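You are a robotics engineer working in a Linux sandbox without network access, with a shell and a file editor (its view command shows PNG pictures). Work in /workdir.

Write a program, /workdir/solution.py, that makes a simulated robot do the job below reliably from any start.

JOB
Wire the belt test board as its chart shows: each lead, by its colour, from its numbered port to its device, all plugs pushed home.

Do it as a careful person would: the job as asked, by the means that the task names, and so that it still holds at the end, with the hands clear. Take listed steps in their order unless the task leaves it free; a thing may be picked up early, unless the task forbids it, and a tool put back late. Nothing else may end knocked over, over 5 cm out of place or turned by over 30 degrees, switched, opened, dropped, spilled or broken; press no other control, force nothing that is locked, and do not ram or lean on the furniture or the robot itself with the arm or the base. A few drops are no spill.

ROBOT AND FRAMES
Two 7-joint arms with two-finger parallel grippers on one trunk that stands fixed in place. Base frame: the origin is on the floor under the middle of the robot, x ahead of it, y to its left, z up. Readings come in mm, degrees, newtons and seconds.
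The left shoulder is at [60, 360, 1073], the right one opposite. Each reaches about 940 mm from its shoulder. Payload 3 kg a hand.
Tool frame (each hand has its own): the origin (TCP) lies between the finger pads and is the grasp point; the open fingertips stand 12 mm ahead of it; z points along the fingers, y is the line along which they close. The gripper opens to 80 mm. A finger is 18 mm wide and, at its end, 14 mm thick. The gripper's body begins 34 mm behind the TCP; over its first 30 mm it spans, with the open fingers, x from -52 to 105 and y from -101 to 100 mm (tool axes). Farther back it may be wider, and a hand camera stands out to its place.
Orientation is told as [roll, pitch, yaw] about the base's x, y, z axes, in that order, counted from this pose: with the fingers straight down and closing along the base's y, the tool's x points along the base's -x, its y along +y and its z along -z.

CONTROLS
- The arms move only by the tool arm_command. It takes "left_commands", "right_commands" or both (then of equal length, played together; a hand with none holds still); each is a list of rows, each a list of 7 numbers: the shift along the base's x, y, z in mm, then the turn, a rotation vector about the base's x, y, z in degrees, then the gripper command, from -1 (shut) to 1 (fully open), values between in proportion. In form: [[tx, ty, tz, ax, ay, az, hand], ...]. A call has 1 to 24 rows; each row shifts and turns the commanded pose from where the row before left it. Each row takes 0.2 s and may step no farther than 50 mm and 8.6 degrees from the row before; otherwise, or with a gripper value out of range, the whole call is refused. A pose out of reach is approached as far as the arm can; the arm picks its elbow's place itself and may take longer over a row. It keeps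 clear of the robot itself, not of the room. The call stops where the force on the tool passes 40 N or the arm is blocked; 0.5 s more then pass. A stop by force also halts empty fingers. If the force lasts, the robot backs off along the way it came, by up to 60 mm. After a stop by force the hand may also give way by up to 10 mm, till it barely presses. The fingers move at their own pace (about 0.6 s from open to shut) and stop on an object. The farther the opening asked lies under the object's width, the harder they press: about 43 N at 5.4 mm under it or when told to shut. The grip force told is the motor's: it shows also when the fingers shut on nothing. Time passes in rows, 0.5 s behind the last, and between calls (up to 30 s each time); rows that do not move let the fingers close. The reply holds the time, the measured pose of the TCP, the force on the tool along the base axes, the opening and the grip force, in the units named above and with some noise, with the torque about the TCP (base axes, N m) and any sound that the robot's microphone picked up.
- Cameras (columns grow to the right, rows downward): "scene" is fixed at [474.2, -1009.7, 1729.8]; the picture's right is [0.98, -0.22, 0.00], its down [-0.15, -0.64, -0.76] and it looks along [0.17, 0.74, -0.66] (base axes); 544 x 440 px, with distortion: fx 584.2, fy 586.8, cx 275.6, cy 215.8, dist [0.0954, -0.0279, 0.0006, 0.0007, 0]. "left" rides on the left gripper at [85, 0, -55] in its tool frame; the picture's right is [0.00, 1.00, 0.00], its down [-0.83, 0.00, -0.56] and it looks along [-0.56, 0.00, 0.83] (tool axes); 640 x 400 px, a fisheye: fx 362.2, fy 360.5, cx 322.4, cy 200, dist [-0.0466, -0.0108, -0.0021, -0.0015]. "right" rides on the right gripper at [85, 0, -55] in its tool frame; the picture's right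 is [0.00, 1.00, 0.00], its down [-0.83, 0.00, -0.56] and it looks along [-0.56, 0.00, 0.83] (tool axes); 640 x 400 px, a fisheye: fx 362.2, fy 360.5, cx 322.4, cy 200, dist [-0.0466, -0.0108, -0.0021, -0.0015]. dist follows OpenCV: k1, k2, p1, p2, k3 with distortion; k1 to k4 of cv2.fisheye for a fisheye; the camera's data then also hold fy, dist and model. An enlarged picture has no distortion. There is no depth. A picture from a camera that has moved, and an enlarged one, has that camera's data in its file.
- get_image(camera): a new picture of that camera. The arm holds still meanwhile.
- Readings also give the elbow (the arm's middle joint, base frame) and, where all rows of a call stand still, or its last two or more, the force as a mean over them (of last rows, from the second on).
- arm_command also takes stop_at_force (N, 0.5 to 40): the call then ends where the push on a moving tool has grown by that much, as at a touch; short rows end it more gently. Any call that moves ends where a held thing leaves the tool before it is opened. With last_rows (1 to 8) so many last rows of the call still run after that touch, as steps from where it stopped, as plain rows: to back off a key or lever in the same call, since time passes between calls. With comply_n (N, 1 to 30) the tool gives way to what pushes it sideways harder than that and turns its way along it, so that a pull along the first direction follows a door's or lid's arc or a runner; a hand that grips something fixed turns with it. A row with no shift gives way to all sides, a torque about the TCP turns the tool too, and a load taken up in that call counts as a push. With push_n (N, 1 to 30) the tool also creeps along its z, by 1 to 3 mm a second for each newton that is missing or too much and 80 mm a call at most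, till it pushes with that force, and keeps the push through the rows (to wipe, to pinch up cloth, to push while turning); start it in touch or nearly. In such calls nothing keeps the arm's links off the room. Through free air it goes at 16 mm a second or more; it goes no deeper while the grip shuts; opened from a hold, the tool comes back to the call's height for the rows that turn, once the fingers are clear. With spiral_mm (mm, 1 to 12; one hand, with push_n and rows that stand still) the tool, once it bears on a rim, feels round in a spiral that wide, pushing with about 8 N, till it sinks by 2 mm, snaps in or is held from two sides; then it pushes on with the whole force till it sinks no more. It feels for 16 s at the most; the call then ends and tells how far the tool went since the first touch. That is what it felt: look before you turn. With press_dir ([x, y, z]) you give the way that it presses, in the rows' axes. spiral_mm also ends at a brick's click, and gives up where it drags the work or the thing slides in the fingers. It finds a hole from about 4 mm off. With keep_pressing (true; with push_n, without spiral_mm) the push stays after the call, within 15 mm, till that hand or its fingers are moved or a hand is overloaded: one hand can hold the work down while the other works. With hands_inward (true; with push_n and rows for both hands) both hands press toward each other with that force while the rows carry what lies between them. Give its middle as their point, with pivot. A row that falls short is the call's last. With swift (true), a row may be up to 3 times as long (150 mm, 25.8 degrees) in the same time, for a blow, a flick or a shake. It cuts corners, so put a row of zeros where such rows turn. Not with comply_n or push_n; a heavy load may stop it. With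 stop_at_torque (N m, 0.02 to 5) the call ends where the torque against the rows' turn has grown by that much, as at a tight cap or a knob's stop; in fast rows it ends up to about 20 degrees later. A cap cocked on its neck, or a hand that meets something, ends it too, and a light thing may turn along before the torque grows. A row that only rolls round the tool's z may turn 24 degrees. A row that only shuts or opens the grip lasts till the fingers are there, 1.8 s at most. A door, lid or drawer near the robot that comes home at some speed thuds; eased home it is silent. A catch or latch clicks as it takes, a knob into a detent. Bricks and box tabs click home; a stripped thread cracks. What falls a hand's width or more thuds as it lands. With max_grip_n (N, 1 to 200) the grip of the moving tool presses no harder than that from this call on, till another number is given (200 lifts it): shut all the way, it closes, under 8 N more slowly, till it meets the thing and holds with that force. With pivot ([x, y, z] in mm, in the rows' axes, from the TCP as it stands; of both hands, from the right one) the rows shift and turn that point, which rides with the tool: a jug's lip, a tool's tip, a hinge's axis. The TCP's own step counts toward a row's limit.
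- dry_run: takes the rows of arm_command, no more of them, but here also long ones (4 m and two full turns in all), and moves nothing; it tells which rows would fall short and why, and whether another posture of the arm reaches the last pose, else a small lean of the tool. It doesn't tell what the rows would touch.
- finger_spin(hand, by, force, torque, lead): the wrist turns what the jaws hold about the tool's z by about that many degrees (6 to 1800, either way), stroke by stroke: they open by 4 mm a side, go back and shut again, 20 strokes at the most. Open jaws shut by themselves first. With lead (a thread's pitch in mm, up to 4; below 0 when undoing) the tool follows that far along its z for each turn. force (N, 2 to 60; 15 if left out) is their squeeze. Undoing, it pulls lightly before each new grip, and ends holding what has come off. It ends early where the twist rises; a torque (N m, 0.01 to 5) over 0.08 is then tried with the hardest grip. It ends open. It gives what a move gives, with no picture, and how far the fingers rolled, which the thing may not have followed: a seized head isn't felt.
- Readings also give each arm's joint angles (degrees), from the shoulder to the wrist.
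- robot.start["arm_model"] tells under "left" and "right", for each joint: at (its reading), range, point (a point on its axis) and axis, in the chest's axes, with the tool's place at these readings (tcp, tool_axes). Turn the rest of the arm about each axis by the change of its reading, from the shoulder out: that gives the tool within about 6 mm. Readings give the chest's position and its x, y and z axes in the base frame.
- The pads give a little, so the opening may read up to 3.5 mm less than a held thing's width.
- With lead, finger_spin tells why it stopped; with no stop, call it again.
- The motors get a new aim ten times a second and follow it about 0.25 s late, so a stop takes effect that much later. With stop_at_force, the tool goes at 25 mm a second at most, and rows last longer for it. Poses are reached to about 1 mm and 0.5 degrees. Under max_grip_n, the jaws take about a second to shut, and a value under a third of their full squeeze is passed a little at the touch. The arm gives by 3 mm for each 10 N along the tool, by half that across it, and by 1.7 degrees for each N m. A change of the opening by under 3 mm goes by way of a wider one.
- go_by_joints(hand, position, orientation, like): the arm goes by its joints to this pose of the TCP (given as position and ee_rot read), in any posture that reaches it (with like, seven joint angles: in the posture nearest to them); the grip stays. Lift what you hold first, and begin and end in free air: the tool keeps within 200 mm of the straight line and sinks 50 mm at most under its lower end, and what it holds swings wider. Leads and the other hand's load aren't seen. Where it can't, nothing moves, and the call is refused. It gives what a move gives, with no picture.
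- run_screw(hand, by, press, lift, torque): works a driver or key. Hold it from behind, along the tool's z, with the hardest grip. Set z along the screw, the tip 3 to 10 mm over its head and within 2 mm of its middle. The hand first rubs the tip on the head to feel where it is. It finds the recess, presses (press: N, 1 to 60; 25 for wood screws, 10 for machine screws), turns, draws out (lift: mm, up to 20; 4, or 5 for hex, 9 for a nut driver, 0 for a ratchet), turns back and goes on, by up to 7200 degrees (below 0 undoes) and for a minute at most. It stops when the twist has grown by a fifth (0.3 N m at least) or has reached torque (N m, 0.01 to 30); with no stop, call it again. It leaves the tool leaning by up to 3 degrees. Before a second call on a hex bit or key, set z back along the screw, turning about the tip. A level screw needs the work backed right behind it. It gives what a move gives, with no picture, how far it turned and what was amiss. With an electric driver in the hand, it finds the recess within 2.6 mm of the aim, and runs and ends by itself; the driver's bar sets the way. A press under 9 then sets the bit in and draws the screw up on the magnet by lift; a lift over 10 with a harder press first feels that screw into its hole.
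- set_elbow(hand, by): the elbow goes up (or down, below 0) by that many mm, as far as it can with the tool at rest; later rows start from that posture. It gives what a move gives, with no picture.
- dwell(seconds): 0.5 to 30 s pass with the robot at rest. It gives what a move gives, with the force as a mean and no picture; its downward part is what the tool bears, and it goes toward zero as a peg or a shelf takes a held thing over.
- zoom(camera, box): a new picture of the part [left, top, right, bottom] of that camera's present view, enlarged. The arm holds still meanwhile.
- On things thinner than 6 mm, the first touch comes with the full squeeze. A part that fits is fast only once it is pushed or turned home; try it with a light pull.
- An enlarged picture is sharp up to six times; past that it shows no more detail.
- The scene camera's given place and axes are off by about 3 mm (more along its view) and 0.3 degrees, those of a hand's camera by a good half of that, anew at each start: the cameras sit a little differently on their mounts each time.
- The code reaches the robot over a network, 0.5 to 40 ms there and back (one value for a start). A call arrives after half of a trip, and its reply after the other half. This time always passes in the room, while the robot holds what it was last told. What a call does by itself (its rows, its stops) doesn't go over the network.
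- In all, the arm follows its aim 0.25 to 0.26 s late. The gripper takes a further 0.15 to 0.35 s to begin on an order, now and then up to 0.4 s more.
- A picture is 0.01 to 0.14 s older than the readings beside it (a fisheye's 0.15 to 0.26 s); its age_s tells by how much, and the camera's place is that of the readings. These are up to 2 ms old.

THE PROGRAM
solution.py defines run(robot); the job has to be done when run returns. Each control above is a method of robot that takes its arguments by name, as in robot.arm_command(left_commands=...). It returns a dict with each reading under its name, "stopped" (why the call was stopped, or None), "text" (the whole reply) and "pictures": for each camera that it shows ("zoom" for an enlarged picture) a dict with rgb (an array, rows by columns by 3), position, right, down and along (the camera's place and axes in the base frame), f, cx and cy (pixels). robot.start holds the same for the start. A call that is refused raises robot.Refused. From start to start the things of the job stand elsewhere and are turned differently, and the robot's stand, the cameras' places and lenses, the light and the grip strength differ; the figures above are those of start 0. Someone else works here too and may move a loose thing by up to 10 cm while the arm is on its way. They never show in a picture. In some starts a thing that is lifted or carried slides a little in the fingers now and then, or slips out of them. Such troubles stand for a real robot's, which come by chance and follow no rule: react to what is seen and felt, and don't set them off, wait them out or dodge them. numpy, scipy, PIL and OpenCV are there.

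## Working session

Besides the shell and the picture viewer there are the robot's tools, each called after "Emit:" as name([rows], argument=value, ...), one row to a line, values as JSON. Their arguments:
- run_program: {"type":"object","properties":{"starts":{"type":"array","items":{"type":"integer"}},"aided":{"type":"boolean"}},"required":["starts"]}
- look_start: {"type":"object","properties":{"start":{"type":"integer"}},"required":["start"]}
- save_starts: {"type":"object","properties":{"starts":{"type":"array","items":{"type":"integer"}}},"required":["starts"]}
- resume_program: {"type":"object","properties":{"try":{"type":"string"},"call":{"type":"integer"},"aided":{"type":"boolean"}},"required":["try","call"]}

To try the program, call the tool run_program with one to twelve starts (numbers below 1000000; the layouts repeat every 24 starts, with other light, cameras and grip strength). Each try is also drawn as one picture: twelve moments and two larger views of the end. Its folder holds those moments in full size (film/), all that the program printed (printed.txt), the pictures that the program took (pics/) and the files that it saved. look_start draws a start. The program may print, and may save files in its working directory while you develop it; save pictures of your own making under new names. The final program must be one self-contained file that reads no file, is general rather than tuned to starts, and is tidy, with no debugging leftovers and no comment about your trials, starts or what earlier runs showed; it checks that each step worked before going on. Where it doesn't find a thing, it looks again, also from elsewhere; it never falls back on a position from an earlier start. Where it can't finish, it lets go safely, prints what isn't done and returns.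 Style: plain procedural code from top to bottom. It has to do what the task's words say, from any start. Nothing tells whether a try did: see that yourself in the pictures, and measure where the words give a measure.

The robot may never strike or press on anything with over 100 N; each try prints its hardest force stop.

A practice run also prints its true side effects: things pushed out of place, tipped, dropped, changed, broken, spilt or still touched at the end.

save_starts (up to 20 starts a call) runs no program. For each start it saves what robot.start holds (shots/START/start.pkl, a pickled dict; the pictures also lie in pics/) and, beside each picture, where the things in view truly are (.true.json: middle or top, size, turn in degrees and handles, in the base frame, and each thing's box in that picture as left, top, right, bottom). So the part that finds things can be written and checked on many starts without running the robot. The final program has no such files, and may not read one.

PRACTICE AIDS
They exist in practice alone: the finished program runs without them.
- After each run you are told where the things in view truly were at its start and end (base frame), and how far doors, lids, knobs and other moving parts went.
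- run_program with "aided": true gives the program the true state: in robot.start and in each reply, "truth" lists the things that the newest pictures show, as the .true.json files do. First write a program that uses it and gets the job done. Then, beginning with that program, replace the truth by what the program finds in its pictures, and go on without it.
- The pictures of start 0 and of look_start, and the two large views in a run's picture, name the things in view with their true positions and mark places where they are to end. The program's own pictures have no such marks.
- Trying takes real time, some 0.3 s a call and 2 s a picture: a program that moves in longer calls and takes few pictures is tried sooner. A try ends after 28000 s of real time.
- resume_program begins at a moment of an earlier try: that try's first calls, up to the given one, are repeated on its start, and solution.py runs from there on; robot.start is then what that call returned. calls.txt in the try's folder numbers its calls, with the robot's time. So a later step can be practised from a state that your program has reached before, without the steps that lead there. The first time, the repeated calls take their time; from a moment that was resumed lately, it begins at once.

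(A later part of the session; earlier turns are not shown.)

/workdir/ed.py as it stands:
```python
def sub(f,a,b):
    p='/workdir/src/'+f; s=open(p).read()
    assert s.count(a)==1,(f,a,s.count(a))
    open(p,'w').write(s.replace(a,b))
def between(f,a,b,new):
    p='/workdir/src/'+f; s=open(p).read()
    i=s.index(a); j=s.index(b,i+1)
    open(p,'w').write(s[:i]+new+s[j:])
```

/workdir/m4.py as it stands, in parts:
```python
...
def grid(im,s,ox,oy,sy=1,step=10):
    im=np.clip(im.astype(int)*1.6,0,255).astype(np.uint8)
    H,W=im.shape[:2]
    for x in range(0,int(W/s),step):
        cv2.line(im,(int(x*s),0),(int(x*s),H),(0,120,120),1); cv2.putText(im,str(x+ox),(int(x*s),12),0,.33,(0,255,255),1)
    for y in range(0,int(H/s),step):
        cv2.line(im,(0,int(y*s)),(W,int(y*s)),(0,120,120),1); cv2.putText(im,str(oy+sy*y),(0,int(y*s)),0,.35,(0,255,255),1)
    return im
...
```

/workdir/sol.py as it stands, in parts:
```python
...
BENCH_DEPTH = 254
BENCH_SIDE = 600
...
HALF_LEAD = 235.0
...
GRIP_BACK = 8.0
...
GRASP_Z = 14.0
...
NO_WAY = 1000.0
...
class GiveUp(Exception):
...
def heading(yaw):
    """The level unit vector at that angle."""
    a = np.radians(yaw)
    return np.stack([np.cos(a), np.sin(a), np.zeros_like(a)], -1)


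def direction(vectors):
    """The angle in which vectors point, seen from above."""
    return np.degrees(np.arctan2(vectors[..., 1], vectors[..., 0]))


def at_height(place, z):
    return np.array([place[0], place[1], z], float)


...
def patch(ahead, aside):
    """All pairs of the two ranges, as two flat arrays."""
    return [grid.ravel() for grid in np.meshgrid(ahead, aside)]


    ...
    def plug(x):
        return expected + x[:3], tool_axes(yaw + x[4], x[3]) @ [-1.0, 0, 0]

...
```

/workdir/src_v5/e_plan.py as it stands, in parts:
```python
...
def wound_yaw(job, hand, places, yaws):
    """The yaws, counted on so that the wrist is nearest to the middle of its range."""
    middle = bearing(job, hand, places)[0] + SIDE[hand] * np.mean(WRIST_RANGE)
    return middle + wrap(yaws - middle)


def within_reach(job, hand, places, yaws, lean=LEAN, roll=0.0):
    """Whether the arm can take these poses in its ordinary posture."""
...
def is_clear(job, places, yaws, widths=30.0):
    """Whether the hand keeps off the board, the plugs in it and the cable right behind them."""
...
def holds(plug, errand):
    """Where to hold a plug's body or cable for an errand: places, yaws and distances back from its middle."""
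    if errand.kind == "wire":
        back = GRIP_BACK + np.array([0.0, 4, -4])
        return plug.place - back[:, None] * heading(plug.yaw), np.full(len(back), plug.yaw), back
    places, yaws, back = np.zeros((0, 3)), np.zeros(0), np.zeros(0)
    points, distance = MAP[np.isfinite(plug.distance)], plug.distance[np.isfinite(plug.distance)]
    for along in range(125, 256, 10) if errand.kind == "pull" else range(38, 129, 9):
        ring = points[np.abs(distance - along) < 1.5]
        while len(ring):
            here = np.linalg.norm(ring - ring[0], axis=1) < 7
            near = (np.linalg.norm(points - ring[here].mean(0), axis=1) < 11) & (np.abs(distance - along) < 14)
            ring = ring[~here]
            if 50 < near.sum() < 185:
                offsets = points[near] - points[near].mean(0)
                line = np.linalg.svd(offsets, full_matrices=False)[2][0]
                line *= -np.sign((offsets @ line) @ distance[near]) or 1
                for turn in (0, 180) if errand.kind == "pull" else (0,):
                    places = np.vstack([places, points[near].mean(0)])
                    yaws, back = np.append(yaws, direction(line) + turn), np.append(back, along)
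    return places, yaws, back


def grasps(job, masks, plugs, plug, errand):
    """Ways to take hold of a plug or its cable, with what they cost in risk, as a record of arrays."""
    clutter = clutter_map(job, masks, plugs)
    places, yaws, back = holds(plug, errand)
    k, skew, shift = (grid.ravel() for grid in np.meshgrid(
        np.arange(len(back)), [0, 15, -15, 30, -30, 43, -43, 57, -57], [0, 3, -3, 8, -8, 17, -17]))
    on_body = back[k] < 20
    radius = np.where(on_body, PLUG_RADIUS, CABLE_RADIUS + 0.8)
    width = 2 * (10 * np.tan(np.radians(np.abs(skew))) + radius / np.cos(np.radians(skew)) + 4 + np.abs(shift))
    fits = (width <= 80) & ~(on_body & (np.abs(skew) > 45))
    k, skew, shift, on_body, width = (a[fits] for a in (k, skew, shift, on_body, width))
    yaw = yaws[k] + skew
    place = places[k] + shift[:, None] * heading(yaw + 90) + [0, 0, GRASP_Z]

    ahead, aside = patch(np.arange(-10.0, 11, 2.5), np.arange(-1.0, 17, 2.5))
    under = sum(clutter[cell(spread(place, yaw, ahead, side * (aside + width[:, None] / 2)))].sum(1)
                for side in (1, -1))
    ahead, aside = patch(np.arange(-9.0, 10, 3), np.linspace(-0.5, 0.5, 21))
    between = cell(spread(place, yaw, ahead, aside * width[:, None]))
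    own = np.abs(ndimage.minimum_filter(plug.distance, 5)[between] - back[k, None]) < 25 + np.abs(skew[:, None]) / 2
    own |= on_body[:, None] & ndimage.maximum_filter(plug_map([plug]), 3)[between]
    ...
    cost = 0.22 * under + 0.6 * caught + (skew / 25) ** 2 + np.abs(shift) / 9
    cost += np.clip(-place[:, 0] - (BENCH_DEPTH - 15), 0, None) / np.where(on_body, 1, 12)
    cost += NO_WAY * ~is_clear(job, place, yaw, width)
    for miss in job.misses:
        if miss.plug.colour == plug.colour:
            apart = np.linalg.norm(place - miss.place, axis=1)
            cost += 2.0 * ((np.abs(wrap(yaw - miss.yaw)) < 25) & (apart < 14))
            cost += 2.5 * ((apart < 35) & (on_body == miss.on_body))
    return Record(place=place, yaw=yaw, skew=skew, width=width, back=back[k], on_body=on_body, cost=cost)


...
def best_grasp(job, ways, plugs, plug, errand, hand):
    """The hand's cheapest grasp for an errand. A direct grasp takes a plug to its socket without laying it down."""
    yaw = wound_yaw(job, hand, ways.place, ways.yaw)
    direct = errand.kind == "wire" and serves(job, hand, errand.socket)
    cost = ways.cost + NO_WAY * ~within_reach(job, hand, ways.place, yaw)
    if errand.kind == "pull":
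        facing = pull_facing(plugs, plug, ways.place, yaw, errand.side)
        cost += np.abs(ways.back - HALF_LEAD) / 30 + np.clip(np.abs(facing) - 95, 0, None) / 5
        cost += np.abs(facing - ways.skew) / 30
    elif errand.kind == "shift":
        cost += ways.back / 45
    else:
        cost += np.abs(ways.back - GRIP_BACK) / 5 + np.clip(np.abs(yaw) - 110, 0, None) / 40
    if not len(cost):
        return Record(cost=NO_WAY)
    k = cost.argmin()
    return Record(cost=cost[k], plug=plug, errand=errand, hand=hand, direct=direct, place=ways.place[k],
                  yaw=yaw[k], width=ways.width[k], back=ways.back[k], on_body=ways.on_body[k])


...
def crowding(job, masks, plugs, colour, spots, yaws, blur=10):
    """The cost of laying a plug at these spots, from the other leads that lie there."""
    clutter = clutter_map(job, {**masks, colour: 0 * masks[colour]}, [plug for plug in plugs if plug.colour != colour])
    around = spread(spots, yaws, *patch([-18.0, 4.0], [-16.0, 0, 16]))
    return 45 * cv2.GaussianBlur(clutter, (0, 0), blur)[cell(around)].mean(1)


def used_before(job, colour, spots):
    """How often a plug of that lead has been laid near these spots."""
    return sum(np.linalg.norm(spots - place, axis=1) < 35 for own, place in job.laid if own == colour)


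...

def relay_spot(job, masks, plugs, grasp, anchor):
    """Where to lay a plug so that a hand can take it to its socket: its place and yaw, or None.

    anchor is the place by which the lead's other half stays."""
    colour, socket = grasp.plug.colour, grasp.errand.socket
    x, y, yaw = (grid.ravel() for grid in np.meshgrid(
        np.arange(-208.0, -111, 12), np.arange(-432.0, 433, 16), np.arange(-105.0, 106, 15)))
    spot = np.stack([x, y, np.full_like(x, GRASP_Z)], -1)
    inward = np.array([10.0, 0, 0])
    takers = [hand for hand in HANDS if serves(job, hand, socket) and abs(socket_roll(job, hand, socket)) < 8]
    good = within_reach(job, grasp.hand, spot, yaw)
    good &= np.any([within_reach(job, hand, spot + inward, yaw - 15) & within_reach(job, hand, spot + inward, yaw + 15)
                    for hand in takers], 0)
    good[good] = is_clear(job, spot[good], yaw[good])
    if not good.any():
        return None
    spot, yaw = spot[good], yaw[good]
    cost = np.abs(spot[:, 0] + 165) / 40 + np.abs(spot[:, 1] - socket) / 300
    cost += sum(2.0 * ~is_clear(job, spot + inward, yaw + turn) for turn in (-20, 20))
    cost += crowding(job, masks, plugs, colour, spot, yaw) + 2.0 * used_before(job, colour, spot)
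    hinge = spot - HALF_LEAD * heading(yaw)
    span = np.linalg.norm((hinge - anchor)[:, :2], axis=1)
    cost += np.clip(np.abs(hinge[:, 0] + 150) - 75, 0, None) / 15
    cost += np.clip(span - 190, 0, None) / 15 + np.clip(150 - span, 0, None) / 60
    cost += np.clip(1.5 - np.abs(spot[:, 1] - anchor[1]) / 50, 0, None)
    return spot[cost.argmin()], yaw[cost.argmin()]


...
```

```bash
cd /workdir && cat ed.py && python3 - <<'EOF'
from ed import *
# reversed pinches for shifts
sub('e_plan.py','''    """Where to hold a plug's body or cable for an errand: places, yaws and distances back from its middle."""
    if errand.kind == "wire":
        back = GRIP_BACK + np.array([0.0, 4, -4])
        return plug.place - back[:, None] * heading(plug.yaw), np.full(len(back), plug.yaw), back
''','''    """Where to hold a plug's body or cable for an errand: places, directions and distances back from its middle."""
    if errand.kind == "wire":
        back = GRIP_BACK + np.array([0.0, 4, -4])
        return plug.place - back[:, None] * heading(plug.yaw), np.full(len(back), plug.yaw), back
''')
sub('e_plan.py','''                for turn in (0, 180) if errand.kind == "pull" else (0,):
                    places = np.vstack([places, points[near].mean(0)])
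                    yaws, back = np.append(yaws, direction(line) + turn), np.append(back, along)
''','''                places = np.vstack([places, points[near].mean(0)])
                yaws, back = np.append(yaws, direction(line)), np.append(back, along)
''')
sub('e_plan.py','''    k, skew, shift = (grid.ravel() for grid in np.meshgrid(
        np.arange(len(back)), [0, 15, -15, 30, -30, 43, -43, 57, -57], [0, 3, -3, 8, -8, 17, -17]))
''','''    k, flip, skew, shift = (grid.ravel() for grid in np.meshgrid(
        np.arange(len(back)), [0] if errand.kind == "wire" else [0, 180],
        [0, 15, -15, 30, -30, 43, -43, 57, -57], [0, 3, -3, 8, -8, 17, -17]))
''')
sub('e_plan.py','''    k, skew, shift, on_body, width = (a[fits] for a in (k, skew, shift, on_body, width))
    yaw = yaws[k] + skew
''','''    k, flip, skew, shift, on_body, width = (a[fits] for a in (k, flip, skew, shift, on_body, width))
    yaw = yaws[k] + flip + skew
''')
sub('e_plan.py','''    return Record(place=place, yaw=yaw, skew=skew, width=width, back=back[k], on_body=on_body, cost=cost)
''','''    return Record(place=place, yaw=yaw, flip=flip, skew=skew, width=width, back=back[k], on_body=on_body, cost=cost)
''')
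sub('e_plan.py','''                  yaw=yaw[k], width=ways.width[k], back=ways.back[k], on_body=ways.on_body[k])
''','''                  yaw=yaw[k], line=yaw[k] - ways.flip[k] - ways.skew[k], skew=ways.skew[k], width=ways.width[k],
                  back=ways.back[k], on_body=ways.on_body[k])
''')
EOF
grep -n "def shift_target" -A16 src/e_plan.py
```

```text
def sub(f,a,b):
    p='/workdir/src/'+f; s=open(p).read()
    assert s.count(a)==1,(f,a,s.count(a))
    open(p,'w').write(s.replace(a,b))
def between(f,a,b,new):
    p='/workdir/src/'+f; s=open(p).read()
    i=s.index(a); j=s.index(b,i+1)
    open(p,'w').write(s[:i]+new+s[j:])
214:def shift_target(job, masks, plugs, grasp):
215-    """Where to take a pinched cable so that its plug swings away from the lead's other half and lies free."""
216-    plug = grasp.plug
217-    turn = -plug.side * np.arange(12.0, 33, 4)
218-    spot = at_height(plug.place, GRASP_Z) + HALF_LEAD * (heading(plug.yaw + turn) - heading(plug.yaw))
219-    pivot = grasp.place - (HALF_LEAD - grasp.back) * heading(grasp.yaw)
220-    place = pivot + (HALF_LEAD - grasp.back) * heading(grasp.yaw + turn * (1 + grasp.back / 160))
221-    cost = np.abs(turn) / 16 + 0.5 * crowding(job, masks, plugs, plug.colour, spot, plug.yaw + turn)
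222-    cost += sum(2.0 * ~is_clear(job, spot, plug.yaw + turn + skew) for skew in (-30, 0, 30))
223-    cost += 2.0 * used_before(job, plug.colour, spot)
224-    good = (np.minimum(spot[:, 0], place[:, 0]) > 45 - BENCH_DEPTH) & (spot[:, 0] < -25)
225-    good &= (np.abs(spot[:, 1]) < BENCH_SIDE - 45) & is_clear(job, place, grasp.yaw + turn)
226-    cost += NO_WAY * ~(good & within_reach(job, grasp.hand, place, grasp.yaw + turn))
227-    k = cost.argmin()
228-    return Record(cost=cost[k], spot=spot[k], place=place[k], yaw=grasp.yaw + turn[k])
229-
230-
```

```bash
cd /workdir && python3 - <<'EOF'
from ed import *
between('e_plan.py','''    turn = -plug.side * np.arange(12.0, 33, 4)
''','''def relay_spot''','''    turn, skew = patch(-plug.side * np.arange(12.0, 33, 4), [0.0, grasp.skew])
    spot = at_height(plug.place, GRASP_Z) + HALF_LEAD * (heading(plug.yaw + turn) - heading(plug.yaw))
    swing = heading(grasp.line + turn * (1 + grasp.back / 160)) - heading(grasp.line)
    place, yaw = grasp.place + (HALF_LEAD - grasp.back) * swing, grasp.yaw - grasp.skew + turn + skew
    cost = np.abs(turn) / 16 + np.abs(skew) / 40 + 2.0 * used_before(job, plug.colour, spot)
    cost += 0.5 * crowding(job, masks, plugs, plug.colour, spot, plug.yaw + turn)
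    cost += sum(2.0 * ~is_clear(job, spot, plug.yaw + turn + error) for error in (-30, 0, 30))
    good = (np.minimum(spot[:, 0], place[:, 0]) > 45 - BENCH_DEPTH) & (spot[:, 0] < -25)
    good &= (np.abs(spot[:, 1]) < BENCH_SIDE - 45) & within_reach(job, grasp.hand, place, yaw)
    good &= is_clear(job, place, yaw) & is_clear(job, (grasp.place + place) / 2, (grasp.yaw + yaw) / 2)
    good &= np.abs(wound_yaw(job, grasp.hand, place, yaw) - yaw) < 1
    k = (cost + NO_WAY * ~good).argmin()
    return Record(cost=cost[k] + NO_WAY * ~good[k], spot=spot[k], place=place[k], yaw=yaw[k])


''')
sub('e_plan.py','''        cost += ways.back / 45
''','''        cost += ways.back / 45 + ways.flip / 180
''')
EOF
./build.sh; python3 t9.py 025_start36/plan0{1,3,5,8} 025_start35/plan{12,13,14,21,24}
```

```text
start36/plan01 1 g R green>pull - c0.6 yaw -2 s1 w14 b235 at -241,-439 pull [-145. -662.   14.] 11 5.1s
start36/plan03 1 p R purple>-255 direct c1.4 yaw -43 s1 w36 b8 at -91,-42 spot -155,84,60 tow 0.0 False [-314.  163.  130.] 3.8s
start36/plan05 1 o L orange>0 direct c0.0 yaw -106 s1 w23 b8 at -178,281 spot -155,340,60 tow 0.0 False [-314.  272.  130.] 3.1s
start36/plan08 1 y L yellow>shift - c5.1 yaw 33 s1 w34 b47 at -72,224 spot -131,195,-75 [-120.  243.   14.] 0.8 2.6s
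start35/plan12 -51 y L yellow>shift - c3.2 yaw -80 s1 w19 b128 at -55,397 spot -130,291,-123 [-94. 409.  14.] 1.1 2.2s
start35/plan13 -51 b R blue>shift - c0.9 yaw 95 s-1 w14 b38 at -19,-513 spot -72,-489,111 [ -69. -525.   14.] 0.8 2.1s
start35/plan14 -51 y L yellow>shift - c5.0 yaw -54 s1 w34 b92 at -60,362 spot -130,293,-124 [-106.  376.   14.] 1.8 2.3s
start35/plan21 -51 b R blue>shift - c2.0 yaw 72 s-1 w19 b74 at -17,-549 spot -72,-489,127 [ -67. -555.   14.] 0.8 0.8s
start35/plan24 -51 b R blue>210 relay c4.4 yaw 127 s-1 w52 b4 at -168,247 spot -136,192,75 0.7s
```

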